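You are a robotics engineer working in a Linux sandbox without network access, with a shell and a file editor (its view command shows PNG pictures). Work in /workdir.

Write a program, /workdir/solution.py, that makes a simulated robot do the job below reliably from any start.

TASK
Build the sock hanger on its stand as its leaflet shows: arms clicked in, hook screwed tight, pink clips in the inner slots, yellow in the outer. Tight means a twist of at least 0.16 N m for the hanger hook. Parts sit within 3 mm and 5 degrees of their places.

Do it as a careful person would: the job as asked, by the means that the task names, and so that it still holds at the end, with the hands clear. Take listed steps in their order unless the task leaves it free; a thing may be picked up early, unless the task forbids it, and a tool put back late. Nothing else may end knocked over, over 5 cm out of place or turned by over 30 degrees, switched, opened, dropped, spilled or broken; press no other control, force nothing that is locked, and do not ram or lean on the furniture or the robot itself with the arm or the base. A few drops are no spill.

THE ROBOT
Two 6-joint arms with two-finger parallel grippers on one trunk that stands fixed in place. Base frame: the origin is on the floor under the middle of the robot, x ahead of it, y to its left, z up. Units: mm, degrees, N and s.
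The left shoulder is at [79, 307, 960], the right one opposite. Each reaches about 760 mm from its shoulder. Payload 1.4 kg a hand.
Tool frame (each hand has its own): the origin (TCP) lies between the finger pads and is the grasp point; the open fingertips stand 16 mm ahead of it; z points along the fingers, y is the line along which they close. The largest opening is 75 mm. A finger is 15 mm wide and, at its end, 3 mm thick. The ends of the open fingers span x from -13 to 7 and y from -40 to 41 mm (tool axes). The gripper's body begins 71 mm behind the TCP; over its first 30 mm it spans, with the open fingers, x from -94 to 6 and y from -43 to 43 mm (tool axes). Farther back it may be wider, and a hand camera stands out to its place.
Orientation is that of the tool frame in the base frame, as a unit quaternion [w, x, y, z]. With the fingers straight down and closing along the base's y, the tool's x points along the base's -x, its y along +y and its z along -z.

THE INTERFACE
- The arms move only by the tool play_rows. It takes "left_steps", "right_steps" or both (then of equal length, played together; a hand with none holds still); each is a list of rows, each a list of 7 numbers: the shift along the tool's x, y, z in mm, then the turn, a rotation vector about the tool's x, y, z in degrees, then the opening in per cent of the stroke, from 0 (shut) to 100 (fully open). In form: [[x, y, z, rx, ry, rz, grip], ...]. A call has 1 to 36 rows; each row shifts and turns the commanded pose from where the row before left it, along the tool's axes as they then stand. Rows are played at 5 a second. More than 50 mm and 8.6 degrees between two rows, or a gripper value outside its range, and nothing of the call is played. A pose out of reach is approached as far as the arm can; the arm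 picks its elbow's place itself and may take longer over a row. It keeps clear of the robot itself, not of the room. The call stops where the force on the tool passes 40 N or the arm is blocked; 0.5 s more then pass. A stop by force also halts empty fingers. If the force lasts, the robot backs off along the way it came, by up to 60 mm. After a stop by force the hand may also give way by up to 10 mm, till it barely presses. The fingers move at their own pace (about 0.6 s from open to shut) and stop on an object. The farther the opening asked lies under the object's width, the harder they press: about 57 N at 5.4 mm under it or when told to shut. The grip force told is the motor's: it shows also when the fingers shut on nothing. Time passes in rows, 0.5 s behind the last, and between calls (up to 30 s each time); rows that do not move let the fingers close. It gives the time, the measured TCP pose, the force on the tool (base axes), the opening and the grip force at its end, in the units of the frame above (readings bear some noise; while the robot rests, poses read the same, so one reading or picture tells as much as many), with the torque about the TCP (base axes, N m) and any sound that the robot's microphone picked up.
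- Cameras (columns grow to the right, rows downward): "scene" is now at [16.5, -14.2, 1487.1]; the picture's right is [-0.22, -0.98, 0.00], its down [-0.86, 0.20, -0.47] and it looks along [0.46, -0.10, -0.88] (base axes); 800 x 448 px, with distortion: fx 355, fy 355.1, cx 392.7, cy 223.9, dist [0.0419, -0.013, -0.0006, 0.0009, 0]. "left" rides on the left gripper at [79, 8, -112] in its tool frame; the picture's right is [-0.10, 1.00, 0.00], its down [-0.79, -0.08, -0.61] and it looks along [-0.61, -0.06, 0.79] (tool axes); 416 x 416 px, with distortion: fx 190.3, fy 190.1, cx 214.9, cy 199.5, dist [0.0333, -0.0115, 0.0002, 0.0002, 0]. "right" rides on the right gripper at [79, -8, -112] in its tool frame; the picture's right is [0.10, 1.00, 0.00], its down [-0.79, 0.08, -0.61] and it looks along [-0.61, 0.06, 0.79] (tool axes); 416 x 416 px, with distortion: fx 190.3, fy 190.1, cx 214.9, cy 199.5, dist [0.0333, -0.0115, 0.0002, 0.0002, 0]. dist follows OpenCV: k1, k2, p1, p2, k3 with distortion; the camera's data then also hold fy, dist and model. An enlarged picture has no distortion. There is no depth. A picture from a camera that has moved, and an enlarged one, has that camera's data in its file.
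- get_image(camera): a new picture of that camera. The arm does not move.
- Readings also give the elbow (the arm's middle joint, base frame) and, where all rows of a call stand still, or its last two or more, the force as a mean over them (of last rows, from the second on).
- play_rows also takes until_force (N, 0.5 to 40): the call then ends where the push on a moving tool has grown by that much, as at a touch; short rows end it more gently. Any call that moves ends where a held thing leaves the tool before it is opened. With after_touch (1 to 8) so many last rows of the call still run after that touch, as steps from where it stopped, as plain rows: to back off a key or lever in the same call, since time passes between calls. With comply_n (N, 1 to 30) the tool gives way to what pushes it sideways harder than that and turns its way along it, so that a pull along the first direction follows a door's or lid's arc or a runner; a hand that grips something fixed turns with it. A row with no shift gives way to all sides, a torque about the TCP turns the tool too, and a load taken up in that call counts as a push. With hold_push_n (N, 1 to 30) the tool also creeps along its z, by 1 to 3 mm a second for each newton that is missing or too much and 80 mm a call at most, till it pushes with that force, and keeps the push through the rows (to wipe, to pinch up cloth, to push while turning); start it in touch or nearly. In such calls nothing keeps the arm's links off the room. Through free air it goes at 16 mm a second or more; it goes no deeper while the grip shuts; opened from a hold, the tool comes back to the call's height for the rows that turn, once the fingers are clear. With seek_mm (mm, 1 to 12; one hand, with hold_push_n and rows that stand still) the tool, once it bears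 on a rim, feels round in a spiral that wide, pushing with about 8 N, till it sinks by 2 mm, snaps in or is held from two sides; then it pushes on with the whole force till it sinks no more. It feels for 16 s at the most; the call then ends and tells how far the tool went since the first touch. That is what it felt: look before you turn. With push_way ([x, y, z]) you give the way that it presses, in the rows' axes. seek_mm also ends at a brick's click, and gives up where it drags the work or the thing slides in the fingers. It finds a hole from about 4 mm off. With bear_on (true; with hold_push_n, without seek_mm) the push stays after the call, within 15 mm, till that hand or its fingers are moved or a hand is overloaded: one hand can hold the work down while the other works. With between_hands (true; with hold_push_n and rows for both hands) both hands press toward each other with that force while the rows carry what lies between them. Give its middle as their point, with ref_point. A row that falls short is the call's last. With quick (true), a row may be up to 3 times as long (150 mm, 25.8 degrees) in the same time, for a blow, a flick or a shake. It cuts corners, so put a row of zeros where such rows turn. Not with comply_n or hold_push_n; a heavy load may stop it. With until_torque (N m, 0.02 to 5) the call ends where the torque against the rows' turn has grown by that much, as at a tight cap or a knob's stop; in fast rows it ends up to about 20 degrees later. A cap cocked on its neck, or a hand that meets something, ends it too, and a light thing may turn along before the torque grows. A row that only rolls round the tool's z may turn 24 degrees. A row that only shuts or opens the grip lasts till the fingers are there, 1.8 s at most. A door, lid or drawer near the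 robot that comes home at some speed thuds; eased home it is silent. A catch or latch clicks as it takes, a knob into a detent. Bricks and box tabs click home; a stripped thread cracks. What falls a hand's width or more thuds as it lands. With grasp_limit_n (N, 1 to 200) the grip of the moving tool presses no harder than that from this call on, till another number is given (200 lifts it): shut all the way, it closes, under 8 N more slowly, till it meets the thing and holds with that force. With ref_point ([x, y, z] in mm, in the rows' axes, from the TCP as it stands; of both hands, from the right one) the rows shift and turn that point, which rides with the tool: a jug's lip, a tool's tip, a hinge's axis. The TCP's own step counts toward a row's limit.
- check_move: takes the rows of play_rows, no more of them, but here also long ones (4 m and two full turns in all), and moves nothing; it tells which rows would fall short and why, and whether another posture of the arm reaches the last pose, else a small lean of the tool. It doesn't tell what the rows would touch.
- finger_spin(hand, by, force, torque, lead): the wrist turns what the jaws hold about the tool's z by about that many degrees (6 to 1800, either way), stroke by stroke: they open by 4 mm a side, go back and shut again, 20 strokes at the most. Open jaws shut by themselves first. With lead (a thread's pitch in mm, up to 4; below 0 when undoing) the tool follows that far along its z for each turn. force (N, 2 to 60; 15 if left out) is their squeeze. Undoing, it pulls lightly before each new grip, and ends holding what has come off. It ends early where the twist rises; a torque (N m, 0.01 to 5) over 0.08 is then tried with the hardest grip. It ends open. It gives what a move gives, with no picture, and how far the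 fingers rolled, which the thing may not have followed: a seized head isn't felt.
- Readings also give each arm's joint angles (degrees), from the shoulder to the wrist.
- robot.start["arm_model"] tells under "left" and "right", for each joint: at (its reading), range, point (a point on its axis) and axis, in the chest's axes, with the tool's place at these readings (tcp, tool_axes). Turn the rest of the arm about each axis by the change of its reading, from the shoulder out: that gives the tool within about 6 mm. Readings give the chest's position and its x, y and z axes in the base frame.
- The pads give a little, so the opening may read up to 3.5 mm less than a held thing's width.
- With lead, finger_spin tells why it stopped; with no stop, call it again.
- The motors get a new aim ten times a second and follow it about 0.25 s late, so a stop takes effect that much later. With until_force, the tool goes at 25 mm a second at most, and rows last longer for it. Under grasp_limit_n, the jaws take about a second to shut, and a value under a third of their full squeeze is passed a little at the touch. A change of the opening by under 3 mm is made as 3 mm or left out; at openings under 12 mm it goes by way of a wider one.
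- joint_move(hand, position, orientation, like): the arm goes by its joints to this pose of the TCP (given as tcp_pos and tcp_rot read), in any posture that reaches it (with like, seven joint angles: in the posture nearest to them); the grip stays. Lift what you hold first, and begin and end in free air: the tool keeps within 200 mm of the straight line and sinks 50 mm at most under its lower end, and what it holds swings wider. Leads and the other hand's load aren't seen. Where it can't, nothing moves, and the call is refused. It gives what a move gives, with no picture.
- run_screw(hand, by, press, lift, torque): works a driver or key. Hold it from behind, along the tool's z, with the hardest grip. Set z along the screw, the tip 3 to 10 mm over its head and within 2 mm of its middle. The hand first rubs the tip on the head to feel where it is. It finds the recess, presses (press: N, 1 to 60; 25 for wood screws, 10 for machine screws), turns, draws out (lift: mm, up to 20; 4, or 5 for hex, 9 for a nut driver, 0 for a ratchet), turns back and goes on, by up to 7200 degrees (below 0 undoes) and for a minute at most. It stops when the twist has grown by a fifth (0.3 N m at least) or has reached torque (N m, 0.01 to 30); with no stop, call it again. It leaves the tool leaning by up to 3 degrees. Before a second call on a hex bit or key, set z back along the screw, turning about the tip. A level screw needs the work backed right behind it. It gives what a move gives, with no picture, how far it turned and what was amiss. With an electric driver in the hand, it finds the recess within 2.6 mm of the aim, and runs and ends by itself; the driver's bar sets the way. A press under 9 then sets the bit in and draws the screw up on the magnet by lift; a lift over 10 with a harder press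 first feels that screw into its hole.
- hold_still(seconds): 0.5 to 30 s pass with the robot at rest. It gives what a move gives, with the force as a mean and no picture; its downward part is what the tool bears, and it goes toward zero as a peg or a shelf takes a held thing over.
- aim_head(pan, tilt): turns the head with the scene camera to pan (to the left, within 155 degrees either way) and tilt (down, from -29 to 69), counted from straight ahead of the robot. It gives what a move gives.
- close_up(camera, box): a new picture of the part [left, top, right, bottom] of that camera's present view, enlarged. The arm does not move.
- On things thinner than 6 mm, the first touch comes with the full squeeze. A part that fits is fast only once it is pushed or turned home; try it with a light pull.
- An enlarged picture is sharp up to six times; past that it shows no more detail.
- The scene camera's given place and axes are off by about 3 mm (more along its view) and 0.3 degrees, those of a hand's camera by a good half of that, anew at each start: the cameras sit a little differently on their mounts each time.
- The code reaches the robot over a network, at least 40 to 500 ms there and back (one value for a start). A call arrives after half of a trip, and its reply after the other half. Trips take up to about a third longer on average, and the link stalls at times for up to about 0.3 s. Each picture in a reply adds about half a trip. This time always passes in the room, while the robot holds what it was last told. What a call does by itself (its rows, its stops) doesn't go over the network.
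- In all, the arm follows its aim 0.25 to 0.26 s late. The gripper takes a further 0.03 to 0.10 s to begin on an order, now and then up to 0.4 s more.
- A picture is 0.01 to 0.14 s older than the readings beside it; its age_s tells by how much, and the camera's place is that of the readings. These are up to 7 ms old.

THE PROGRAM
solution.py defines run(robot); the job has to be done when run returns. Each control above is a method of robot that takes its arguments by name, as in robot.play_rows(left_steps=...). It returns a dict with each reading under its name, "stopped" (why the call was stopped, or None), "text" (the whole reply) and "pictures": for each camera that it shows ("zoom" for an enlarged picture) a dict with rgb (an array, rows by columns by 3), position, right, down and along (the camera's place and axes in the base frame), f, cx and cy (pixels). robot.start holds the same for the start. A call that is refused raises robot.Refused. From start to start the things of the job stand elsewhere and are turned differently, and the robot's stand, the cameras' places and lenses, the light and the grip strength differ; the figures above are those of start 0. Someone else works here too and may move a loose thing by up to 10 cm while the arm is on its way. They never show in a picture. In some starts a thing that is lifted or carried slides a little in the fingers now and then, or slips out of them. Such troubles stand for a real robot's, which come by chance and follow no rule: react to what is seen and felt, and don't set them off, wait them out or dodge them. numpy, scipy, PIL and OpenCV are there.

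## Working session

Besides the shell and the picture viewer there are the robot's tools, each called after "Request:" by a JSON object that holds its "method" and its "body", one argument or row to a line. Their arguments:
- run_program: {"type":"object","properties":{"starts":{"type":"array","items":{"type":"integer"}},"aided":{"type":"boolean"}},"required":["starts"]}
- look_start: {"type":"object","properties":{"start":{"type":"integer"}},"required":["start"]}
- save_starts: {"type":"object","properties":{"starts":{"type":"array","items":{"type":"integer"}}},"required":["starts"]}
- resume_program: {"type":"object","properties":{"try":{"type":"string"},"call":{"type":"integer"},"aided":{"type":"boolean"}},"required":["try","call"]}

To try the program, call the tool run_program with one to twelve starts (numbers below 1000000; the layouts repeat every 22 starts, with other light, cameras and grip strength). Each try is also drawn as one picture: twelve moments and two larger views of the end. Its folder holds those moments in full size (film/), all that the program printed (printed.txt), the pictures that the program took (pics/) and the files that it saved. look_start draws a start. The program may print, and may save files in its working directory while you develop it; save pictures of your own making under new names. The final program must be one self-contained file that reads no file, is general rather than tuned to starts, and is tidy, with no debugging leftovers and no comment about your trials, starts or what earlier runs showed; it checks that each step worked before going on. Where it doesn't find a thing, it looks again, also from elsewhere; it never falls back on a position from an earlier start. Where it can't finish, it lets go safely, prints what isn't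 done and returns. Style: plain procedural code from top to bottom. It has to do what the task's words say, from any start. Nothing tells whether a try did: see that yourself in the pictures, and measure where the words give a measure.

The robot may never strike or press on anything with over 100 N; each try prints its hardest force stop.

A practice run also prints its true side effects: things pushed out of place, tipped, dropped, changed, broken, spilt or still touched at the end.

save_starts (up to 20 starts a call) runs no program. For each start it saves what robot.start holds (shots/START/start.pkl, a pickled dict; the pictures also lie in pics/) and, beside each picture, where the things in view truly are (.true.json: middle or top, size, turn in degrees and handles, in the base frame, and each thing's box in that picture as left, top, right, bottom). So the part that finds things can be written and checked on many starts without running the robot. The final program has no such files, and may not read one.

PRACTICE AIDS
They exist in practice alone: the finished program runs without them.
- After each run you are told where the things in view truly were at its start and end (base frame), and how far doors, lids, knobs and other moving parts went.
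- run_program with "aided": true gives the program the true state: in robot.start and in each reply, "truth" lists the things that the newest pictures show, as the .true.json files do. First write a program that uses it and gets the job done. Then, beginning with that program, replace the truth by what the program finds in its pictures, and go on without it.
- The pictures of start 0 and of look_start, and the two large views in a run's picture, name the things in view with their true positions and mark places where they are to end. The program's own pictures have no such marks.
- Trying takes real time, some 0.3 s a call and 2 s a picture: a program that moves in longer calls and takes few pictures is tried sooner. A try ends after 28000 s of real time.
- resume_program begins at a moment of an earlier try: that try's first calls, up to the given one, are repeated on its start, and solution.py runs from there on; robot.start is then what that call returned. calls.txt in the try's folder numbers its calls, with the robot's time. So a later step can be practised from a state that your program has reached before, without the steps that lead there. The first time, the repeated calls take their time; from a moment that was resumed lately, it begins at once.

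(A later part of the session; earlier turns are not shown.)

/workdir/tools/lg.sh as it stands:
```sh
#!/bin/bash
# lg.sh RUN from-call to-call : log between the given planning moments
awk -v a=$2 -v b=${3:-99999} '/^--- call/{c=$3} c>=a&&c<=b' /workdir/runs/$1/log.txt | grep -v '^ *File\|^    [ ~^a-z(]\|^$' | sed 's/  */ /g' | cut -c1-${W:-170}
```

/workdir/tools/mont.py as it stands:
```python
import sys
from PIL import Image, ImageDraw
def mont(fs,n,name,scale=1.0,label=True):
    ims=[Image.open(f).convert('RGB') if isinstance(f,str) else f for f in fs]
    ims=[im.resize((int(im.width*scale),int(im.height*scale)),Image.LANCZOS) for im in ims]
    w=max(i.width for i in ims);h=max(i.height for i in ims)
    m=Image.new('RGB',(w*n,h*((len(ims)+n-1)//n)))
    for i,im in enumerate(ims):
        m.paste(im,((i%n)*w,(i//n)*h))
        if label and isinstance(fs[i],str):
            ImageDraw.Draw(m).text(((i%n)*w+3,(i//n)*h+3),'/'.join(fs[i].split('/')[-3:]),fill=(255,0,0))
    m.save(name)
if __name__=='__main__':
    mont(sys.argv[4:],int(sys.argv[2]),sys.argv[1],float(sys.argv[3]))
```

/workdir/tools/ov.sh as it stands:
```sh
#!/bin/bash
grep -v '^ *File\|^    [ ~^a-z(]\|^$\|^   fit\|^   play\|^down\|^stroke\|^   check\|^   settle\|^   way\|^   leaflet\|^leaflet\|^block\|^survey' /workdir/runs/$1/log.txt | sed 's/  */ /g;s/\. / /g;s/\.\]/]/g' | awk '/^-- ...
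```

Request:
{"method": "run_program", "body": {
  "starts": [31,38,33,39,41,42,43,24],
  "aided": true
}}

```text
start 31: the program ran to its end; ended at 2426 s after 1560 calls; force stops 0; side effects: none; picture: runs/042_start31/film.png
truly, at the start (base frame, mm): hanger arm middle [294.0, 11.0, 738.0], turned -75.0 degrees; pink hanger clip middle [345.0, -304.0, 769.0], turned -68.0 degrees; yellow hanger clip middle [362.0, -344.0, 769.0], turned -68.0 degrees; hanger arm middle [341.0, 24.0, 738.0], turned -75.0 degrees; pink hanger clip middle [402.0, -328.0, 769.0], turned -68.0 degrees; yellow hanger clip middle [386.0, -287.0, 769.0], turned -68.0 degrees; hanger arm middle [387.0, 36.0, 738.0], turned -75.0 degrees; pink hanger clip middle [427.0, -271.0, 769.0], turned -68.0 degrees; yellow hanger clip middle [443.0, -312.0, 769.0], turned -68.0 degrees; hanger arm middle [433.0, 49.0, 738.0], turned -75.0 degrees; pink hanger clip middle [484.0, -295.0, 769.0], turned -68.0 degrees; yellow hanger clip middle [468.0, -254.0, 769.0], turned -68.0 degrees; hanger arm middle [480.0, 61.0, 738.0], turned -75.0 degrees; pink hanger clip middle [509.0, -238.0, 769.0], turned -68.0 degrees; yellow hanger clip middle [525.0, -279.0, 769.0], turned -68.0 degrees; hanger arm middle [526.0, 73.0, 738.0], turned -75.0 degrees
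truly, at the end (base frame, mm): hanger arm middle [487.0, -38.0, 810.0], turned 156.0 degrees; pink hanger clip middle [352.0, -315.0, 769.0], turned -70.0 degrees; yellow hanger clip middle [366.0, -350.0, 769.0], turned -70.0 degrees; hanger arm middle [549.0, 5.0, 810.0], turned 95.0 degrees; pink hanger clip middle [486.0, -40.0, 788.0], turned -24.0 degrees; yellow hanger clip middle [392.0, -294.0, 769.0], turned -68.0 degrees; hanger arm middle [623.0, -102.0, 810.0], turned -24.0 degrees; pink hanger clip middle [617.0, -26.0, 788.0], turned 36.0 degrees; yellow hanger clip middle [448.0, -320.0, 769.0], turned -70.0 degrees; hanger arm middle [617.0, -28.0, 810.0], turned 35.0 degrees; pink hanger clip middle [549.0, 6.0, 788.0], turned -85.0 degrees; yellow hanger clip middle [474.0, -264.0, 769.0], turned -70.0 degrees; hanger arm middle [493.0, -113.0, 810.0], turned -144.0 degrees; pink hanger clip middle [563.0, -146.0, 788.0], turned -85.0 degrees; yellow hanger clip middle [531.0, -290.0, 769.0], turned -70.0 degrees; hanger arm middle [560.0, -146.0, 810.0], turned -85.0 degrees
['fingers did not get the pink part', 'pink part is not where it was seen', 'fingers did not get the pink part', 'fingers did not get the pink part', 'pink part is not where it was seen', 'next pink part is not seen', 'pink part is not where it was seen', 'pink part is not where it was seen', 'next pink part is not seen', 'next pink part is not seen', 'next pink part is not seen', 'pink part is not where it was seen', 'next pink part is not seen', 'Not done: 1 pink part(s) not in place, 6 yel']
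calls 1560 real 2087 built 12

start 38: the program ran to its end; ended at 1732 s after 894 calls; force stops 0; side effects: none; picture: runs/042_start38/film.png
truly, at the start (base frame, mm): hanger arm middle [316.0, 43.0, 738.0], turned -71.0 degrees; pink hanger clip middle [434.0, -304.0, 769.0], turned -60.0 degrees; yellow hanger clip middle [456.0, -342.0, 769.0], turned -60.0 degrees; hanger arm middle [361.0, 59.0, 738.0], turned -71.0 degrees; pink hanger clip middle [494.0, -320.0, 769.0], turned -60.0 degrees; yellow hanger clip middle [472.0, -282.0, 769.0], turned -60.0 degrees; hanger arm middle [407.0, 74.0, 738.0], turned -71.0 degrees; pink hanger clip middle [510.0, -260.0, 769.0], turned -60.0 degrees; yellow hanger clip middle [532.0, -298.0, 769.0], turned -60.0 degrees; hanger arm middle [452.0, 90.0, 738.0], turned -71.0 degrees; pink hanger clip middle [570.0, -276.0, 769.0], turned -60.0 degrees; yellow hanger clip middle [548.0, -238.0, 769.0], turned -60.0 degrees; hanger arm middle [497.0, 106.0, 738.0], turned -71.0 degrees; pink hanger clip middle [587.0, -216.0, 769.0], turned -60.0 degrees; yellow hanger clip middle [608.0, -254.0, 769.0], turned -60.0 degrees; hanger arm middle [543.0, 122.0, 738.0], turned -71.0 degrees
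truly, at the end (base frame, mm): hanger arm middle [575.0, -228.0, 767.0], turned -87.0 degrees; pink hanger clip middle [316.0, -313.0, 726.0], turned -2.0 degrees; yellow hanger clip middle [456.0, -344.0, 769.0], turned -62.0 degrees; hanger arm middle [509.0, -124.0, 810.0], turned 156.0 degrees; pink hanger clip middle [495.0, -323.0, 769.0], turned -62.0 degrees; yellow hanger clip middle [474.0, -284.0, 769.0], turned -62.0 degrees; hanger arm middle [569.0, -81.0, 801.0], turned 94.0 degrees; pink hanger clip middle [513.0, -264.0, 769.0], turned -62.0 degrees; yellow hanger clip middle [534.0, -303.0, 769.0], turned -62.0 degrees; hanger arm middle [511.0, -197.0, 793.0], turned -144.0 degrees; pink hanger clip middle [664.0, -172.0, 743.0], turned -152.0 degrees; yellow hanger clip middle [553.0, -243.0, 769.0], turned -62.0 degrees; hanger arm middle [636.0, -184.0, 756.0], turned -24.0 degrees; pink hanger clip middle [595.0, -226.0, 769.0], turned -63.0 degrees; yellow hanger clip middle [612.0, -261.0, 769.0], turned -62.0 degrees; hanger arm middle [634.0, -112.0, 773.0], turned 36.0 degrees
["hand's camera does not make out an arm's sl", 'hanger on its stand is not seen', 'hanger on its stand is not seen', 'hanger on its stand is not seen', 'hanger on its stand is not seen', 'hanger on its stand is not seen', 'hanger on its stand is not seen', 'hanger on its stand is not seen', 'Not done: 5 pink part(s) not in place, 6 yel']
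calls 894 real 1381 built 8

start 33: the program ran to its end; ended at 1920 s after 1221 calls; force stops 0; side effects: none; picture: runs/042_start33/film.png
truly, at the start (base frame, mm): hanger arm middle [346.0, 235.0, 738.0], turned -100.0 degrees; pink hanger clip middle [455.0, -251.0, 769.0], turned -81.0 degrees; yellow hanger clip middle [461.0, -294.0, 769.0], turned -81.0 degrees; hanger arm middle [393.0, 227.0, 738.0], turned -100.0 degrees; pink hanger clip middle [505.0, -287.0, 769.0], turned -81.0 degrees; yellow hanger clip middle [498.0, -244.0, 769.0], turned -81.0 degrees; hanger arm middle [403.0, 61.0, 726.0], turned 14.0 degrees; pink hanger clip middle [542.0, -237.0, 769.0], turned -81.0 degrees; yellow hanger clip middle [548.0, -281.0, 769.0], turned -81.0 degrees; hanger arm middle [488.0, 210.0, 738.0], turned -100.0 degrees; pink hanger clip middle [592.0, -274.0, 769.0], turned -81.0 degrees; yellow hanger clip middle [585.0, -230.0, 769.0], turned -81.0 degrees; hanger arm middle [535.0, 202.0, 738.0], turned -100.0 degrees; pink hanger clip middle [629.0, -224.0, 769.0], turned -81.0 degrees; yellow hanger clip middle [635.0, -267.0, 769.0], turned -81.0 degrees; hanger arm middle [582.0, 194.0, 738.0], turned -100.0 degrees
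truly, at the end (base frame, mm): hanger arm middle [539.0, -56.0, 810.0], turned -150.0 degrees; pink hanger clip middle [672.0, 17.0, 788.0], turned 29.0 degrees; yellow hanger clip middle [497.0, 42.0, 788.0], turned -30.0 degrees; hanger arm middle [671.0, 16.0, 810.0], turned 30.0 degrees; pink hanger clip middle [602.0, -96.0, 788.0], turned -94.0 degrees; yellow hanger clip middle [606.0, 105.0, 788.0], turned -87.0 degrees; hanger arm middle [670.0, -59.0, 810.0], turned -30.0 degrees; pink hanger clip middle [607.0, 56.0, 788.0], turned -93.0 degrees; yellow hanger clip middle [714.0, 43.0, 788.0], turned 31.0 degrees; hanger arm middle [602.0, -95.0, 810.0], turned -91.0 degrees; pink hanger clip middle [541.0, 19.0, 788.0], turned -32.0 degrees; yellow hanger clip middle [713.0, -82.0, 788.0], turned -31.0 degrees; hanger arm middle [607.0, 56.0, 810.0], turned 90.0 degrees; pink hanger clip middle [538.0, -56.0, 788.0], turned -151.0 degrees; yellow hanger clip middle [603.0, -144.0, 788.0], turned -91.0 degrees; hanger arm middle [541.0, 19.0, 810.0], turned 150.0 degrees
['The sock hanger is built.']
calls 1221 real 1539 built 19

start 39: the program ran to its end; ended at 1073 s after 596 calls; force stops 0; side effects: none; picture: runs/042_start39/film.png
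truly, at the start (base frame, mm): hanger arm middle [323.0, 101.0, 738.0], turned -96.0 degrees; pink hanger clip middle [408.0, -250.0, 769.0], turned -59.0 degrees; yellow hanger clip middle [430.0, -288.0, 769.0], turned -59.0 degrees; hanger arm middle [371.0, 96.0, 738.0], turned -96.0 degrees; pink hanger clip middle [468.0, -266.0, 769.0], turned -59.0 degrees; yellow hanger clip middle [446.0, -228.0, 769.0], turned -59.0 degrees; hanger arm middle [418.0, 91.0, 738.0], turned -96.0 degrees; pink hanger clip middle [483.0, -205.0, 769.0], turned -59.0 degrees; yellow hanger clip middle [506.0, -243.0, 769.0], turned -59.0 degrees; hanger arm middle [466.0, 85.0, 738.0], turned -96.0 degrees; pink hanger clip middle [544.0, -221.0, 769.0], turned -59.0 degrees; yellow hanger clip middle [521.0, -183.0, 769.0], turned -59.0 degrees; hanger arm middle [514.0, 80.0, 738.0], turned -96.0 degrees; pink hanger clip middle [559.0, -160.0, 769.0], turned -59.0 degrees; yellow hanger clip middle [582.0, -198.0, 769.0], turned -59.0 degrees; hanger arm middle [561.0, 75.0, 738.0], turned -96.0 degrees
truly, at the end (base frame, mm): hanger arm middle [441.0, -31.0, 810.0], turned 150.0 degrees; pink hanger clip middle [422.0, -273.0, 769.0], turned -67.0 degrees; yellow hanger clip middle [439.0, -314.0, 769.0], turned -67.0 degrees; hanger arm middle [504.0, -146.0, 810.0], turned -90.0 degrees; pink hanger clip middle [479.0, -297.0, 769.0], turned -67.0 degrees; yellow hanger clip middle [463.0, -256.0, 769.0], turned -68.0 degrees; hanger arm middle [472.0, -106.0, 732.0], turned -85.0 degrees; pink hanger clip middle [318.0, -283.0, 726.0], turned 0.0 degrees; yellow hanger clip middle [521.0, -280.0, 769.0], turned -68.0 degrees; hanger arm middle [506.0, 5.0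, 810.0], turned 90.0 degrees; pink hanger clip middle [561.0, -264.0, 769.0], turned -67.0 degrees; yellow hanger clip middle [544.0, -223.0, 769.0], turned -67.0 degrees; hanger arm middle [571.0, -34.0, 810.0], turned 30.0 degrees; pink hanger clip middle [585.0, -206.0, 769.0], turned -67.0 degrees; yellow hanger clip middle [602.0, -246.0, 769.0], turned -67.0 degrees; hanger arm middle [439.0, -107.0, 810.0], turned -150.0 degrees
['Setback: a part slipped out of the right han', 'Setback: a part slipped out of the right han', 'Setback: no way was found to bring the next', 'Setback: no way was found to bring the next', 'Setback: no way was found to bring the next', 'Setback: no way was found to bring the next', 'Setback: no way was found to bring the next', 'Setback: no way was found to bring the next', 'Setback: no way was found to bring the next', 'Setback: no way was found to bring the next', 'Not done: 1 arm part(s) not in place, 1 hook']
calls 596 real 1176 built 5

start 41: the program ran to its end; ended at 1527 s after 1088 calls; force stops 0; side effects: none; picture: runs/042_start41/film.png
truly, at the start (base frame, mm): hanger arm middle [413.0, -25.0, 726.0], turned -3.0 degrees; pink hanger clip middle [363.0, -308.0, 769.0], turned -92.0 degrees; yellow hanger clip middle [361.0, -352.0, 769.0], turned -92.0 degrees; hanger arm middle [350.0, 161.0, 738.0], turned -96.0 degrees; pink hanger clip middle [405.0, -354.0, 769.0], turned -92.0 degrees; yellow hanger clip middle [407.0, -310.0, 769.0], turned -92.0 degrees; hanger arm middle [398.0, 156.0, 738.0], turned -96.0 degrees; pink hanger clip middle [451.0, -311.0, 769.0], turned -92.0 degrees; yellow hanger clip middle [449.0, -355.0, 769.0], turned -92.0 degrees; hanger arm middle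 [445.0, 151.0, 738.0], turned -96.0 degrees; pink hanger clip middle [493.0, -357.0, 769.0], turned -92.0 degrees; yellow hanger clip middle [495.0, -313.0, 769.0], turned -92.0 degrees; hanger arm middle [493.0, 146.0, 738.0], turned -96.0 degrees; pink hanger clip middle [539.0, -314.0, 769.0], turned -92.0 degrees; yellow hanger clip middle [537.0, -358.0, 769.0], turned -92.0 degrees; hanger arm middle [541.0, 141.0, 738.0], turned -96.0 degrees
truly, at the end (base frame, mm): hanger arm middle [558.0, -45.0, 810.0], turned 89.0 degrees; pink hanger clip middle [621.0, -158.0, 788.0], turned -32.0 degrees; yellow hanger clip middle [554.0, -245.0, 788.0], turned -92.0 degrees; hanger arm middle [488.0, -155.0, 810.0], turned -151.0 degrees; pink hanger clip middle [489.0, -158.0, 788.0], turned 29.0 degrees; yellow hanger clip middle [446.0, -180.0, 788.0], turned 29.0 degrees; hanger arm middle [491.0, -80.0, 810.0], turned 150.0 degrees; pink hanger clip middle [622.0, -83.0, 788.0], turned 27.0 degrees; yellow hanger clip middle [448.0, -57.0, 788.0], turned -31.0 degrees; hanger arm middle [622.0, -84.0, 810.0], turned 29.0 degrees; pink hanger clip middle [555.0, -196.0, 788.0], turned -91.0 degrees; yellow hanger clip middle [557.0, 5.0, 788.0], turned -91.0 degrees; hanger arm middle [619.0, -160.0, 810.0], turned -31.0 degrees; pink hanger clip middle [556.0, -44.0, 788.0], turned -89.0 degrees; yellow hanger clip middle [663.0, -58.0, 788.0], turned -151.0 degrees; hanger arm middle [553.0, -195.0, 810.0], turned -90.0 degrees
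['The sock hanger is built.']
calls 1088 real 1286 built 19

start 42: the program ran to its end; ended at 1073 s after 605 calls; force stops 0; side effects: none; picture: runs/042_start42/film.png
truly, at the start (base frame, mm): hanger arm middle [289.0, 165.0, 738.0], turned -86.0 degrees; pink hanger clip middle [427.0, -204.0, 769.0], turned -61.0 degrees; yellow hanger clip middle [448.0, -243.0, 769.0], turned -61.0 degrees; hanger arm middle [337.0, 168.0, 738.0], turned -86.0 degrees; pink hanger clip middle [487.0, -221.0, 769.0], turned -61.0 degrees; yellow hanger clip middle [466.0, -183.0, 769.0], turned -61.0 degrees; hanger arm middle [385.0, 172.0, 738.0], turned -86.0 degrees; pink hanger clip middle [504.0, -162.0, 769.0], turned -61.0 degrees; yellow hanger clip middle [525.0, -200.0, 769.0], turned -61.0 degrees; hanger arm middle [433.0, 175.0, 738.0], turned -86.0 degrees; pink hanger clip middle [564.0, -179.0, 769.0], turned -61.0 degrees; yellow hanger clip middle [543.0, -140.0, 769.0], turned -61.0 degrees; hanger arm middle [481.0, 178.0, 738.0], turned -86.0 degrees; pink hanger clip middle [581.0, -119.0, 769.0], turned -61.0 degrees; yellow hanger clip middle [603.0, -158.0, 769.0], turned -61.0 degrees; hanger arm middle [529.0, 182.0, 738.0], turned -86.0 degrees
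truly, at the end (base frame, mm): hanger arm middle [490.0, 18.0, 810.0], turned 150.0 degrees; pink hanger clip middle [439.0, 297.0, 728.0], turned -60.0 degrees; yellow hanger clip middle [318.0, -38.0, 726.0], turned -140.0 degrees; hanger arm middle [429.0, -264.0, 730.0], turned 118.0 degrees; pink hanger clip middle [382.0, -1.0, 726.0], turned 40.0 degrees; yellow hanger clip middle [318.0, -243.0, 726.0], turned 0.0 degrees; hanger arm middle [556.0, 55.0, 810.0], turned 91.0 degrees; pink hanger clip middle [524.0, -195.0, 769.0], turned -71.0 degrees; yellow hanger clip middle [539.0, -236.0, 769.0], turned -72.0 degrees; hanger arm middle [489.0, -57.0, 810.0], turned -150.0 degrees; pink hanger clip middle [580.0, -222.0, 769.0], turned -71.0 degrees; yellow hanger clip middle [566.0, -180.0, 769.0], turned -71.0 degrees; hanger arm middle [554.0, -96.0, 810.0], turned -89.0 degrees; pink hanger clip middle [607.0, -166.0, 769.0], turned -71.0 degrees; yellow hanger clip middle [622.0, -208.0, 769.0], turned -71.0 degrees; hanger arm middle [621.0, 17.0, 810.0], turned 30.0 degrees
['Setback: a part slipped out of the right han', 'Setback: a part slipped out of the left hand', 'Setback: no way was found to bring the next', 'Setback: no way was found to bring the next', 'pink part is not where it was seen', 'Setback: no way was found to bring the next', 'Setback: no way was found to bring the next', 'Setback: no way was found to bring the next', 'Setback: no way was found to bring the next', 'Setback: no way was found to bring the next', 'Not done: 1 arm part(s) not in place, 1 hook']
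calls 605 real 1166 built 5

start 43: the program ran to its end; ended at 1624 s after 1061 calls; force stops 1, the hardest at 44 N; side effects: none; picture: runs/042_start43/film.png
truly, at the start (base frame, mm): hanger arm middle [345.0, 65.0, 738.0], turned -87.0 degrees; pink hanger clip middle [432.0, -229.0, 769.0], turned -101.0 degrees; yellow hanger clip middle [424.0, -272.0, 769.0], turned -101.0 degrees; hanger arm middle [393.0, 68.0, 738.0], turned -87.0 degrees; pink hanger clip middle [467.0, -281.0, 769.0], turned -101.0 degrees; yellow hanger clip middle [476.0, -237.0, 769.0], turned -101.0 degrees; hanger arm middle [441.0, 71.0, 738.0], turned -87.0 degrees; pink hanger clip middle [519.0, -245.0, 769.0], turned -101.0 degrees; yellow hanger clip middle [511.0, -289.0, 769.0], turned -101.0 degrees; hanger arm middle [489.0, 74.0, 738.0], turned -87.0 degrees; pink hanger clip middle [554.0, -297.0, 769.0], turned -101.0 degrees; yellow hanger clip middle [562.0, -254.0, 769.0], turned -101.0 degrees; hanger arm middle [537.0, 76.0, 738.0], turned -87.0 degrees; pink hanger clip middle [605.0, -262.0, 769.0], turned -101.0 degrees; yellow hanger clip middle [597.0, -305.0, 769.0], turned -101.0 degrees; hanger arm middle [619.0, 295.0, 726.0], turned 9.0 degrees
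truly, at the end (base frame, mm): hanger arm middle [540.0, 6.0, 738.0], turned -177.0 degrees; pink hanger clip middle [719.0, -59.0, 728.0], turned -173.0 degrees; yellow hanger clip middle [424.0, -272.0, 769.0], turned -101.0 degrees; hanger arm middle [691.0, 12.0, 738.0], turned 3.0 degrees; pink hanger clip middle [468.0, -281.0, 769.0], turned -101.0 degrees; yellow hanger clip middle [476.0, -237.0, 769.0], turned -101.0 degrees; hanger arm middle [581.0, -58.0, 738.0], turned -116.0 degrees; pink hanger clip middle [328.0, -39.0, 726.0], turned -154.0 degrees; yellow hanger clip middle [511.0, -289.0, 769.0], turned -101.0 degrees; hanger arm middle [649.0, 77.0, 738.0], turned 66.0 degrees; pink hanger clip middle [349.0, 247.0, 726.0], turned 178.0 degrees; yellow hanger clip middle [562.0, -254.0, 769.0], turned -101.0 degrees; hanger arm middle [575.0, 73.0, 738.0], turned 124.0 degrees; pink hanger clip middle [605.0, -262.0, 769.0], turned -101.0 degrees; yellow hanger clip middle [597.0, -305.0, 769.0], turned -101.0 degrees; hanger arm middle [657.0, -54.0, 738.0], turned -56.0 degrees
['Setback: a part slipped out of the right han', 'arm part is not where it was seen', 'arm part is not where it was seen', 'Setback: a part slipped out of the right han', "hand's camera does not make out an arm's sl", "hand's camera does not make out an arm's sl", 'hanger on its stand is not seen', 'hanger on its stand is not seen', 'hanger on its stand is not seen', 'hanger on its stand is not seen', 'hanger on its stand is not seen', 'hanger on its stand is not seen', 'hanger on its stand is not seen', 'Not done: 4 pink part(s) not in place, 6 yel']
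calls 1061 real 1436 built 9

start 24: the program ran to its end; ended at 1370 s after 940 calls; force stops 1, the hardest at 44 N; side effects: none; picture: runs/042_start24/film.png
truly, at the start (base frame, mm): hanger arm middle [368.0, -17.0, 738.0], turned -59.0 degrees; pink hanger clip middle [344.0, -191.0, 769.0], turned -97.0 degrees; yellow hanger clip middle [339.0, -235.0, 769.0], turned -97.0 degrees; hanger arm middle [409.0, 8.0, 738.0], turned -59.0 degrees; pink hanger clip middle [383.0, -240.0, 769.0], turned -97.0 degrees; yellow hanger clip middle [388.0, -196.0, 769.0], turned -97.0 degrees; hanger arm middle [450.0, 32.0, 738.0], turned -59.0 degrees; pink hanger clip middle [432.0, -202.0, 769.0], turned -97.0 degrees; yellow hanger clip middle [426.0, -246.0, 769.0], turned -97.0 degrees; hanger arm middle [491.0, 57.0, 738.0], turned -59.0 degrees; pink hanger clip middle [470.0, -251.0, 769.0], turned -97.0 degrees; yellow hanger clip middle [475.0, -207.0, 769.0], turned -97.0 degrees; hanger arm middle [532.0, 82.0, 738.0], turned -59.0 degrees; pink hanger clip middle [519.0, -213.0, 769.0], turned -97.0 degrees; yellow hanger clip middle [514.0, -256.0, 769.0], turned -97.0 degrees; hanger arm middle [574.0, 107.0, 738.0], turned -59.0 degrees
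truly, at the end (base frame, mm): hanger arm middle [691.0, -187.0, 751.0], turned 8.0 degrees; pink hanger clip middle [344.0, -192.0, 769.0], turned -99.0 degrees; yellow hanger clip middle [337.0, -236.0, 769.0], turned -100.0 degrees; hanger arm middle [585.0, -264.0, 751.0], turned -112.0 degrees; pink hanger clip middle [380.0, -243.0, 769.0], turned -99.0 degrees; yellow hanger clip middle [388.0, -200.0, 769.0], turned -99.0 degrees; hanger arm middle [541.0, -203.0, 750.0], turned -173.0 degrees; pink hanger clip middle [431.0, -207.0, 769.0], turned -100.0 degrees; yellow hanger clip middle [424.0, -250.0, 769.0], turned -100.0 degrees; hanger arm middle [662.0, -255.0, 751.0], turned -50.0 degrees; pink hanger clip middle [467.0, -258.0, 769.0], turned -100.0 degrees; yellow hanger clip middle [474.0, -214.0, 769.0], turned -99.0 degrees; hanger arm middle [569.0, -136.0, 751.0], turned 131.0 degrees; pink hanger clip middle [518.0, -223.0, 769.0], turned -97.0 degrees; yellow hanger clip middle [511.0, -265.0, 769.0], turned -100.0 degrees; hanger arm middle [647.0, -126.0, 751.0], turned 67.0 degrees
["hand's camera does not make out an arm's sl", 'hanger on its stand is not seen', 'hanger on its stand is not seen', 'hanger on its stand is not seen', 'hanger on its stand is not seen', 'hanger on its stand is not seen', 'hanger on its stand is not seen', 'hanger on its stand is not seen', 'Not done: 6 pink part(s) not in place, 6 yel']
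calls 940 real 1237 built 7
```

```bash
cd /workdir; tools/ov.sh 042_start24 | head -60
```

```text
 lying scene block [474 211] 0.45 0.76 [ 456 -230 719] [-0 -0.01 1 ]
 lying scene arm [398 210] 0.39 0.88 [376 71 737] [0 0.01 1 ]
 lying scene arm [398 210] 0.39 0.91 [335 46 737] [0.01 0 1 ]
 lying scene arm [309 150] 0.33 0.92 [541 170 737] [0 0.01 1 ]
 lying scene arm [376 176] 0.29 0.9 [459 121 737] [0.01 0.01 1 ]
 lying scene arm [376 176] 0.29 0.9 [417 96 737] [0.01 0.01 1 ]
 lying scene arm [318 165] 0.25 0.91 [500 146 737] [0.01 0.01 1 ]
 lying scene hook [281 269] 0.4 0.25 [274 179 721] [-0 0 1]
 lying scene hook [485 268] 0.39 0.28 [ 275 -236 720] [ 0 -0.01 1 ]
 lying scene hook [488 301] 0.39 0.22 [ 210 -225 719] [-0 0 1]
 lying scene hook [501 302] 0.38 0.22 [ 210 -225 719] [-0 0 1]
 lying scene hook [334 118] 0.35 0.9 [667 94 719] [-0 0.01 1 ]
pushed r t 82.5 [ 547.75 -194.96 744.9 ] [ 2.22 2.74 -0.18 0.79 -0.33 0.08] F [ 5.1 4.4 -2.1] op 0.0 
 lying scene block [475 212] 0.45 0.76 [ 456 -234 719] [-0 -0.01 1 ]
 lying scene arm [398 210] 0.39 0.89 [335 46 737] [0.01 0 1 ]
 lying scene arm [309 150] 0.33 0.92 [541 170 737] [0 0.01 1 ]
 lying scene arm [387 192] 0.31 0.9 [417 96 737] [0.01 0.01 1 ]
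 lying scene arm [387 192] 0.31 0.87 [376 71 737] [0.01 0.01 1 ]
 lying scene arm [365 161] 0.26 0.91 [500 146 737] [0.01 0.01 1 ]
 lying scene arm [365 161] 0.26 0.9 [459 121 737] [0.01 0.01 1 ]
 lying scene hook [281 269] 0.4 0.27 [274 179 721] [-0 0 1]
 lying scene hook [485 268] 0.39 0.28 [ 274 -235 720] [ 0 -0.01 1 ]
 lying scene hook [488 301] 0.39 0.21 [ 210 -225 719] [-0 0 1]
 lying scene hook [501 302] 0.38 0.21 [ 210 -225 719] [-0 0 1]
 lying scene hook [334 118] 0.35 0.89 [667 94 719] [-0 0.01 1 ]
#68 94.0 arm table [541 170 737] left -> table None via 40 19 [13.2, 17.6, 0.2, 0.0, 5.4, 7.4]
#86 139.7 arm table [459 121 737] left -> pocket ('arm', 5) -30 55 [6.1, 12.6, 0.2, 0.0, 5.4, 7.4]
peg 0 [33.61 0.42 4.62]
peg 2 [35.44 -0.64 4.86]
peg -1.5 [25.39 -0.39 -2.82]
#155 225.0 arm table [417 96 737] right -> pocket ('arm', 3) 29 25 [12.3, 0.0]
peg 0 [23.9 -0.56 -2.41]
#189 281.8 hook table [667 94 719] left -> table None via -50 45 [12.8, 8.0]
#208 331.0 arm table [440 151 733] right -> pocket ('arm', 1) 7 90 45 [12.8]
peg 0 [26.54 1.24 -1.05]
#243 388.0 arm table [335 46 737] left -> table None via 40 19 [13.2, 1.2, 6.2]
#261 424.8 arm table [442 152 733] right -> pocket ('arm', 0) 30 40 [6.1, 1.2, 5.5]
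peg 0 [25.16 0.41 5.82]
peg 2 [25.53 0.55 6.1 ]
peg -1.5 [26.15 -0.84 -3.09]
#332 519.9 arm table [376 71 737] right -> pocket ('arm', 4) 5 91 50 [1.2, 6.4]
peg 0 [19.43 -1.02 -1.47]
#364 564.5 arm table [500 146 737] left -> table None via -100 9 [8.6]
#381 597.7 arm table [533 295 735] left -> pocket ('arm', 2) -29 40 [1.4]
peg 0 [22.33 0.22 -2.82]
 lying scene block [475 212] 0.44 0.76 [ 456 -234 719] [-0 -0.01 1 ]
 lying scene hook [252 204] 0.46 0.79 [418 262 719] [-0 0.01 1 ]
#426 662.3 hook table [418 262 719] right -> stud ('hook', 0) 50 45 [0.6]
 arrival 5.7
screwing right 50 -35 80
 lying scene block [475 212] 0.44 0.76 [ 456 -234 719] [-0 -0.01 1 ]
pushed r t 1102.1 [ 765.23 -188.75 800.85] [ 0.12 0.12 1.29 0.34 -0.01 0.26] F [-9.8 -0.3 3.2] op 0.0 
 lying scene block [475 212] 0.44 0.77 [ 456 -234 719] [0 0.01 1 ]
#730 1111.2 pink hole [ 561 -272 801] right -> slot ('pink', 3) via -14 25 [15.0, 0.3, 0.0, 0.0, 0.0, 1.9]
short 0.1 6.8
seat [-0.08 0.38 1.38 -1.54 0.29 -0.45] -0.2 0.91 6.0
#762 1163.3 pink slot [ 549 -117 818] left -> slot ('pink', 0) -69 75 [9.2, 0.2, 0.0, 0.0, 0.0, 1.5]
short -5.4 3.6
seat [ 0.03 0.85 0.9 -4.35 1.11 6.04] 0.8 0.78 4.8
#797 1219.3 pink slot [673 -30 819] left -> slot ('pink', 2) via 25 85 [14.9, 19.4, 19.2, 19.2, 19.2, 20.5]
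```

View /workdir/runs/042_start24/film.png

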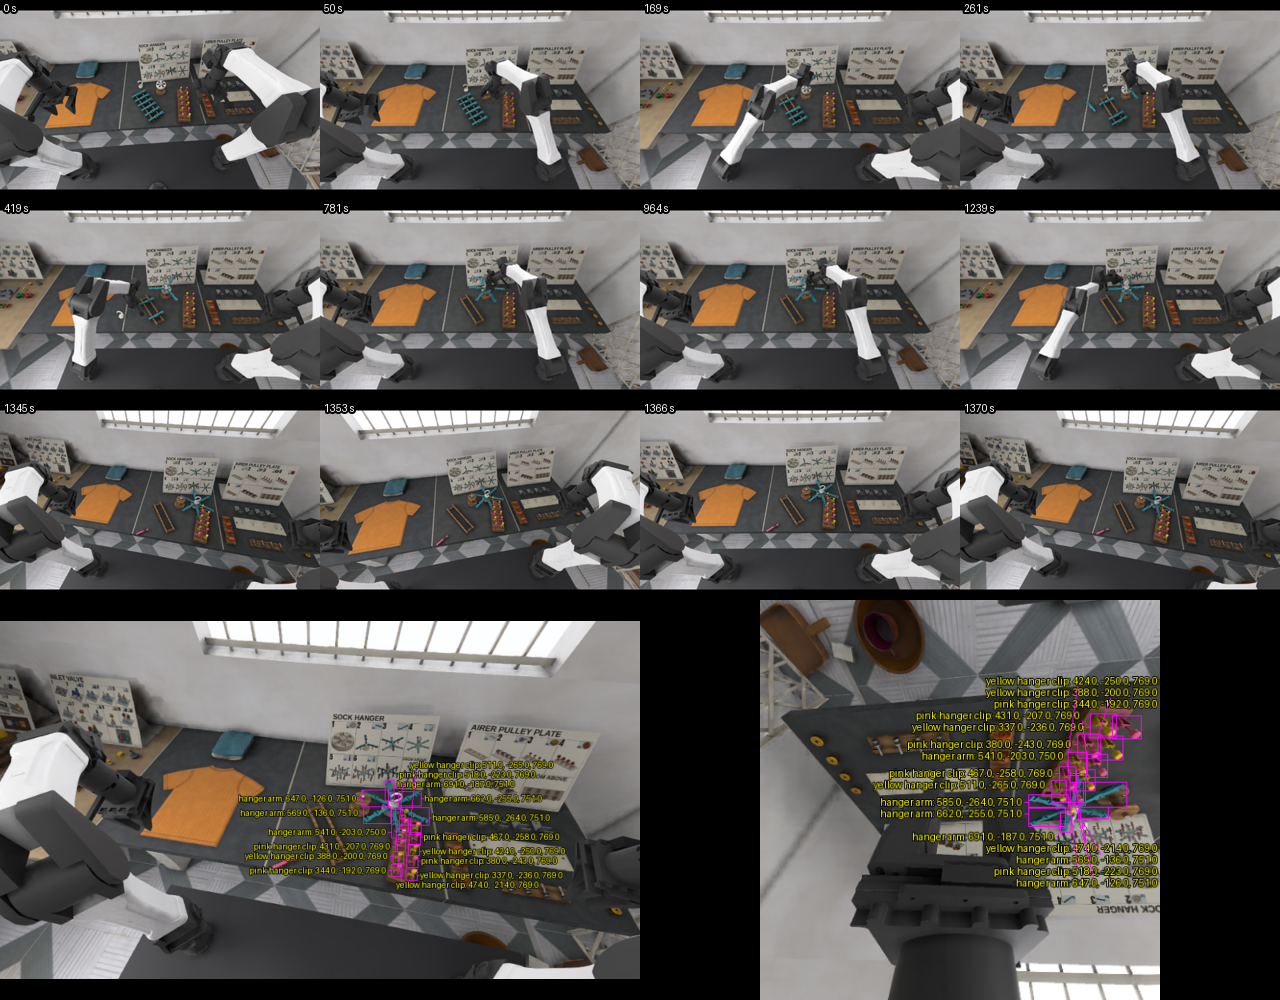

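```bash
cd /workdir; W=190 tools/lg.sh 042_start24 762 900 | grep -v 'lying\|^ check' | head -90
```

```text
--- call 762 real 1016
1163.3 pink slot [ 549. -117. 818.] left -> slot ('pink', 0) -69 75 [9.2, 0.2, 0.0, 0.0, 0.0, 1.5]
 way 7 [864, 910, 919, 922, 917, 904, 984] 1.0
 way 8 [1010, 925, 915, 910, 909, 912, 919, 905] 1.0
 fit 206 find l 0.86 270 [-1.28 1.63 -0.51 0.12 0.47 -0.05]
 fit 207 find l 0.77 316 [-1.64 0.77 -0.38 -1.02 0.17 -0.02]
 fit 208 in_hand l 0.58 338 [-0.47 -0.93 0.65 -0.85 -0.45 0.02]
 fit 209 in_hand l 0.61 339 [ -1.75 -5.33 2.09 -25.29 5.96 0.22]
 way 248 [833, 913, 952, 992, 1010, 1008, 951, 951] 24.0
 fit 210 in_hand l 0.57 338 [-0.05 -0.22 -0.1 0.05 0.3 0.01]
 fit 211 in_hand l 0.58 338 [ -0.99 -3.87 1.32 -25.62 7.16 0.27]
 fit 212 see_slot l 0.82 244 [ 0.11 -1.32 0.15 -0.83 -0.1 -0.34]
 fit 213 in_hand l 0.52 285 [-0.02 0.31 0.07 -0.25 -0.04 0.02]
 fit 214 in_hand l 0.55 289 [ -1.48 -4.67 1.45 -23.34 5.91 0.24]
 fit 215 see_slot l 0.82 381 [ 0.98 -1.34 1.07 0.09 -0.16 -0.19]
 fit 216 see_slot l 0.78 391 [ 2.54 -0.81 2.34 0.08 -0.23 0.8 ]
 fit 217 see_slot l 0.88 334 [ 2.27 -3.37 2.27 0.44 -0.2 -0.02]
short -5.4 3.6
 fit 218 see_slot l 0.79 246 [ 0.82 1.94 1.68 -0.32 -0.34 0.04]
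 fit 219 into_slot l 0.78 308 [ 0.03 0.85 0.9 -4.35 1.11 6.04]
seat [ 0.03 0.85 0.9 -4.35 1.11 6.04] 0.8 0.78 4.8
--- call 797 real 1066
1219.3 pink slot [673. -30. 819.] left -> slot ('pink', 2) via 25 85 [14.9, 19.4, 19.2, 19.2, 19.2, 20.5]
 way 15 [857, 864] 5.0
 fit 220 find l 0.82 256 [-3.54 -3.5 1.78 6.03 -1.98 0.07]
 fit 221 find l 0.7 313 [ 0.47 0.75 -2. -1.44 0.35 0.02]
 fit 222 in_hand l 0.78 288 [-0.04 0.63 -0.79 0.75 -0.77 0.03]
 way 1288 [834, 914, 951, 944, 937, 954, 951, 972, 1013, 1020, 985, 951] 1003.0
 fit 223 in_hand l 0.71 342 [ 0.08 0.07 0.03 1.08 -0.28 0.05]
 fit 224 see_slot l 0.89 212 [-2.77 -1.27 -0.01 -0.43 0.3 0.88]
 fit 225 in_hand l 0.78 285 [ 0.08 0.07 -0.12 -0.62 0.32 0.05]
 fit 226 see_slot l 0.85 407 [-3.5 -1.09 -0.26 -0.86 -0.78 0.59]
 fit 227 see_slot l 0.83 405 [-3.45 -0.52 -0.15 -0.94 -0.76 0.58]
 fit 228 see_slot l 0.86 362 [-3.61 -0.34 0.08 -1.13 -0.69 -0.1 ]
short -1.9 5.5
 fit 229 see_slot l 0.86 320 [-3.74 -1.23 0.49 -1.39 -0.48 -0.35]
 fit 230 into_slot l 0.81 267 [-0.78 -0.15 0.46 -0.24 -1.29 1.67]
seat [-0.78 -0.15 0.46 -0.24 -1.29 1.67] 0.1 0.81 4.6
--- call 830 real 1114
1268.4 pink slot [542. -40. 818.] right -> slot ('pink', 5) 45 50 [12.0, 0.3, 0.0, 0.0, 0.0, 1.3]
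 way 9 [856, 918, 922, 922, 919, 917, 915, 936, 1010] 1.0
 arrival 9.2
 way 8 [1011, 930, 908, 906, 906, 907, 910] 1.0
 fit 231 find r 0.73 341 [ 1.09 -0.77 0.78 -1.19 0.47 0.07]
 fit 232 find r 0.71 359 [ 0.5 -0.83 0.46 -0.04 -0.07 0.08]
 fit 233 in_hand r 0.95 210 [-0.77 -0.96 0.28 0.05 0.11 -0.05]
 way 3146 [841, 921, 962, 1021, 1018, 982, 941] 1004.0
 play#844 travel r t 1306.7 [ 661.41 -137.66 913.68] F [3.2 1. 1.7] op 11.5 ['heard: pop']
 fit 234 in_hand r 0.35 347 [ 0.95 2.32 -0.07 2.56 0.29 0. ]
 fit 235 in_hand r 0.83 312 [ -0.39 -1.29 -0.38 -10.26 3.82 0.07]
 fit 236 see_slot r 0.26 417 [ 6.52 2.22 6.75 0. 0.4 -0.72]
 fit 237 see_slot r 0.32 411 [-2.34 4.85 3.02 0.23 0.87 -2.33]
Setback: the hand's camera does not make out an arm's slot
 way 210 [913, 957, 1025, 1020, 972, 931, 912, 893, 855, 859, 861, 822, 803] 24.0
 way 13 [807, 887, 915, 922, 926, 927, 925, 922, 918, 913, 907, 987] 2.0
Setback: the hanger on its stand is not seen
Setback: the hanger on its stand is not seen
Setback: the hanger on its stand is not seen
Setback: the hanger on its stand is not seen
Setback: the hanger on its stand is not seen
Setback: the hanger on its stand is not seen
Setback: the hanger on its stand is not seen
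Not done: 6 pink part(s) not in place, 6 yellow part(s) not in place
```

```bash
cd /workdir; for r in runs/03[5-9]_* runs/04*; do echo -n "$(basename $r): "; grep '^   way' $r/log.txt | awk '$2>=1000{printf "%s ",$2} END{print "of",NR}'; done; cat tools/dev.py
```

```text
035_start11: of 0
035_start12: of 0
035_start13: of 0
035_start14: of 0
035_start15: of 0
035_start16: of 0
035_start17: of 0
035_start18: of 0
035_start19: of 0
035_start20: of 0
035_start21: of 0
036_start10: of 0
036_start5: of 0
036_start8: of 0
036_start9: of 0
037_start0: of 0
037_start10: of 0
037_start12: of 0
037_start16: of 0
037_start2: of 0
037_start5: of 0
038_start2: of 37
039_start1: of 66
039_start10: 3154 1113 of 79
039_start14: of 58
039_start18: 1014 1046 2171 of 93
039_start3: 3126 of 74
039_start5: of 73
039_start7: 1062 of 66
039_start8: 2046 3022 of 35
040_start0: of 47
040_start12: 2027 1116 of 99
040_start13: 1020 of 38
040_start15: 3022 of 62
040_start16: of 62
040_start4: of 29
040_start6: 2026 of 57
040_start9: of 27
041_start0: 1023 of 42
041_start12: 2027 of 117
041_start13: 3154 3095 1118 of 71
041_start15: 3022 of 74
041_start16: 2228 of 131
041_start4: 2016 1039 1023 of 66
041_start6: 1020 of 89
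041_start9: 1158 of 79
042_start24: 3022 1288 3146 of 47
042_start31: of 129
042_start33: 3156 of 70
042_start38: 1062 3188 of 51
042_start39: 3022 3019 of 50
042_start41: of 60
042_start42: 2042 of 44
042_start43: 2158 1134 3204 3167 of 64
import glob,json,pickle,sys,time,os
for _f in sorted(glob.glob('/workdir/src/*.py')): exec(compile(open(_f).read(),_f,'exec'))
from PIL import Image
sys.path.insert(0,'/workdir/tools')
from mont import mont
np.set_printoptions(precision=2,suppress=True,linewidth=170)
def loadpic(f):
    p=json.load(open(f.replace('.png','.json')))
    p['rgb']=cv2.imread(f)[:,:,::-1].copy()
    return p
def draw(p,m,X,cover=(),scale=2,im=None,col=(255,0,0)):
    if im is None:im=cv2.resize(p['rgb'],None,fx=scale,fy=scale,interpolation=cv2.INTER_CUBIC)
    for u in in_sight(p,m,X,cover)[1]:
        cv2.circle(im,tuple(int(v) for v in((u+.5)*scale-.5)*16),12,col,-1,cv2.LINE_AA,4)
    return im
def sheet(ims,n,scale=1,name='/tmp/a.png'):
    mont([Image.fromarray(i) if isinstance(i,np.ndarray) else i for i in ims],n,name,scale)
import inspect
def defaults(fn):return {k:v.default for k,v in inspect.signature(fn).parameters.items() if v.default is not inspect._empty}
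_ns=[];_mode=[None,0]
def edge(start,end,first,second,curved=False):
    start,end=np.array(start,float),np.array(end,float);n=max(1,round(size(end-start)/1.2))
    if _mode[0]=='rec':_ns.append(n)
    if _mode[0]=='play':n=_ns[_mode[1]];_mode[1]+=1
    return [[*(start+(end-start)*(i+.5)/n),*unit(end-start),*first,*second,curved] for i in range(n)]
def bundle(fn,par,free,obs,Xs,spans,sig=None,psig=3):
    """obs: (picture, group, args, cover, pre) ; view = pre@Xs[group]"""
    X0=list(Xs);par=dict(par);p0=dict(par);nf=len(free);D=np.zeros((len(Xs),6));sig=np.array(sig if sig is not None else [[10]*6]*len(Xs),float)
    for span in spans:
        cache={};A=[];b=[];w=[]
        for p,g,args,cover,pre in obs:
            if args not in cache:
                _ns.clear();_mode[0]='rec';m=fn(*args,**par);J=[]
                for k in free:
                    _mode[:]=['play',0];J.append((fn(*args,**{**par,k:par[k]+.01})[0][:,:3]-m[0][:,:3]))
                _mode[0]=None;cache[args]=m,J
            m,J=cache[args];X=pre@nudged(X0[g],D[g])
            rows,spots,nn=in_sight(p,m,X,cover)
            if len(rows)<5:continue
            off,wt=nearest_edges(p,spots,nn,span);P=m[0][rows,:3]
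            a=np.zeros((len(rows),nf+6*len(Xs)))
            for i,j in enumerate(J):a[:,i]=((pixels(p,apply(X,P+j[rows]))-spots)*nn).sum(1)/.01
            for i,d in enumerate(np.eye(6)*.01):a[:,nf+6*g+i]=((pixels(p,apply(pre@nudged(X0[g],D[g]+d),P))-spots)*nn).sum(1)/.01
            A.append(a);b.append(off);w.append(wt)
        A=np.vstack(A);b=np.concatenate(b);w=np.concatenate(w);K=1/np.r_[[psig]*nf,sig.ravel()]**2;cur=np.r_[[par[k]-p0[k] for k in free],D.ravel()];c=np.zeros(len(K))
        for k in range(10):
            t=.5*w/(1+((A@c-b)/(max(.5,span/4)*(3 if k<3 else 1)))**2)
            c=np.linalg.solve(A.T@(A*t[:,None])+np.diag(K),A.T@(t*b)-K*cur)
        for k,v in zip(free,c):par[k]+=v
        D+=c[nf:].reshape(-1,6)
    print({k:round(float(v),2) for k,v in par.items()},'share',np.mean((abs(A@c-b)<1)&(w>.15)).round(2))
    return par,[nudged(X,d) for X,d in zip(X0,D)],D
def state(s,run=None):
    f=sorted(glob.glob(f'/workdir/runs/{run or "*"}_start{s}/state.pkl'))[0 if run is None else -1]
    now.clear();now.update(pickle.load(open(f,'rb')));return now['pano']
```

```bash
cd /workdir; for s in 38 43; do echo == $s; W=170 tools/lg.sh 042_start$s 0 | grep -v 'lying\|^ check' | grep -B22 -m1 "does not make out an arm"; done
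```

```text
== 38
 TRUE ('p', 1) #775 right 6 [ 0. 1. -1.9 -19.8 3. ]
 fit 219 see_slot r 0.85 368 [ 2.55 -2.7 0.75 -0.55 -0.28 1.77]
 settle 5 [ 1.74 -0.77 -0.21 0.06 0.01 -0.04] 49
 TRUE ('p', 1) #783 right 6 [ 2. 2. -3.2 2.4 5. ]
 fit 220 see_slot r 0.83 343 [ 2.17 -2.94 0.42 -0.07 -0.35 0.5 ]
short -3.8 4.3
 TRUE ('p', 1) #787 right 6 [ 2.5 0. -3.2 3. 0. ]
 fit 221 see_slot r 0.89 331 [ 3.59 -4.13 -0.21 -1.1 0.06 0.73]
 fit 222 into_slot r 0.81 298 [ 0.69 -0.89 0.58 -4.1 -0.42 0.76]
seat [ 0.69 -0.89 0.58 -4.1 -0.42 0.76] -0.9 0.81 2.5
--- call 788 real 1263
1603.1 pink slot [553. 9. 819.] right -> slot ('pink', 5) 63 50 [0.1, 0.2, 0.2, 0.3, 0.3]
 way 3 [865, 871] 1.0
 fit 223 find r 0.67 301 [-2.99 -1.44 -0.63 1.43 0.07 0.02]
 fit 224 find r 0.78 327 [ 0.13 -1.48 1.38 0.94 -0.13 0.02]
 TRUE ('p', 1) #798 right 6 [ 8. 0. 1.1 -12.1 6. ]
 fit 225 in_hand r 0.74 178 [-0.03 -0.74 0.47 0.42 0. 0.02]
 way 3188 [842, 922, 957, 992, 1018, 1016, 969, 954, 942] 1004.0
 fit 226 in_hand r 0.65 311 [-0.17 2.62 -0.9 1.89 -0.26 0.01]
 fit 227 in_hand r 0.67 312 [ 0.01 -3.39 0.79 -21.03 0.25 -0. ]
 fit 228 see_slot r 0.17 402 [ 7.38 4.06 4.57 -0.03 0.8 0.74]
 fit 229 see_slot r 0.22 399 [ 7.49 3.31 5.17 0.28 -0.13 5.72]
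Setback: the hand's camera does not make out an arm's slot
== 43
 fit 198 see_slot r 0.74 262 [-1.12 1.34 0.72 -0.2 0.57 -1.51]
short -0.9 5.3
 TRUE ('p', 3) #757 right 6 [19.5 0. 5.3 -6.1 0. ]
 fit 199 see_slot r 0.87 304 [-0.74 1.13 1.7 0.14 0.53 -0. ]
 fit 200 into_slot r 0.95 88 [ 0.46 0.48 0.91 -0.62 0.4 -0.09]
seat [ 0.46 0.48 0.91 -0.62 0.4 -0.09] -0.6 0.95 6.0
--- call 758 real 1089
1241.0 pink slot [ 552. -118. 818.] left -> slot ('pink', 0) -34 65 [7.8, 0.2, 0.1, 0.0, 0.0, 2.4]
 way 7 [865, 911, 920, 921, 917, 905, 985] 1.0
 way 8 [1009, 927, 908, 908, 908, 909, 908, 908] 1.0
 fit 201 find l 0.84 297 [-2.57 3.26 -0.67 -5.43 -1.48 0.2 ]
 fit 202 find l 0.83 323 [ 0.22 -3.2 0.65 3.82 1.05 -0.34]
 settle 3 [ 0.67 1.47 0.43 -0.13 0.13 0.01] 53
 TRUE ('p', 3) #772 left 6 [ 20. 1. 11.3 -27.8 5. ]
 fit 203 in_hand l 0.87 315 [ 0.3 -0.72 0.35 -0.86 -0.05 -0.03]
 way 2158 [838, 918, 957, 1017, 1015, 958, 912] 1003.0
 fit 204 in_hand l 0.88 316 [-0.02 0.29 0. -0.12 0.03 -0.01]
 fit 205 see_slot l 0.77 291 [-0.18 -0.7 -0.53 -0.65 -0.14 -0.86]
 TRUE ('p', 0) #778 left 6 [ 0. 4. -2.5 -23.7 4. ]
 fit 206 in_hand l 0.9 228 [-0.24 0.77 -0.38 -0.08 -0.03 0. ]
 fit 207 see_slot l 0.0 0 [-0. -0. 0. -0. 0. -0.]
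 fit 208 see_slot l 0.0 0 [-0. -0. 0. -0. 0. -0.]
Setback: the hand's camera does not make out an arm's slot
```

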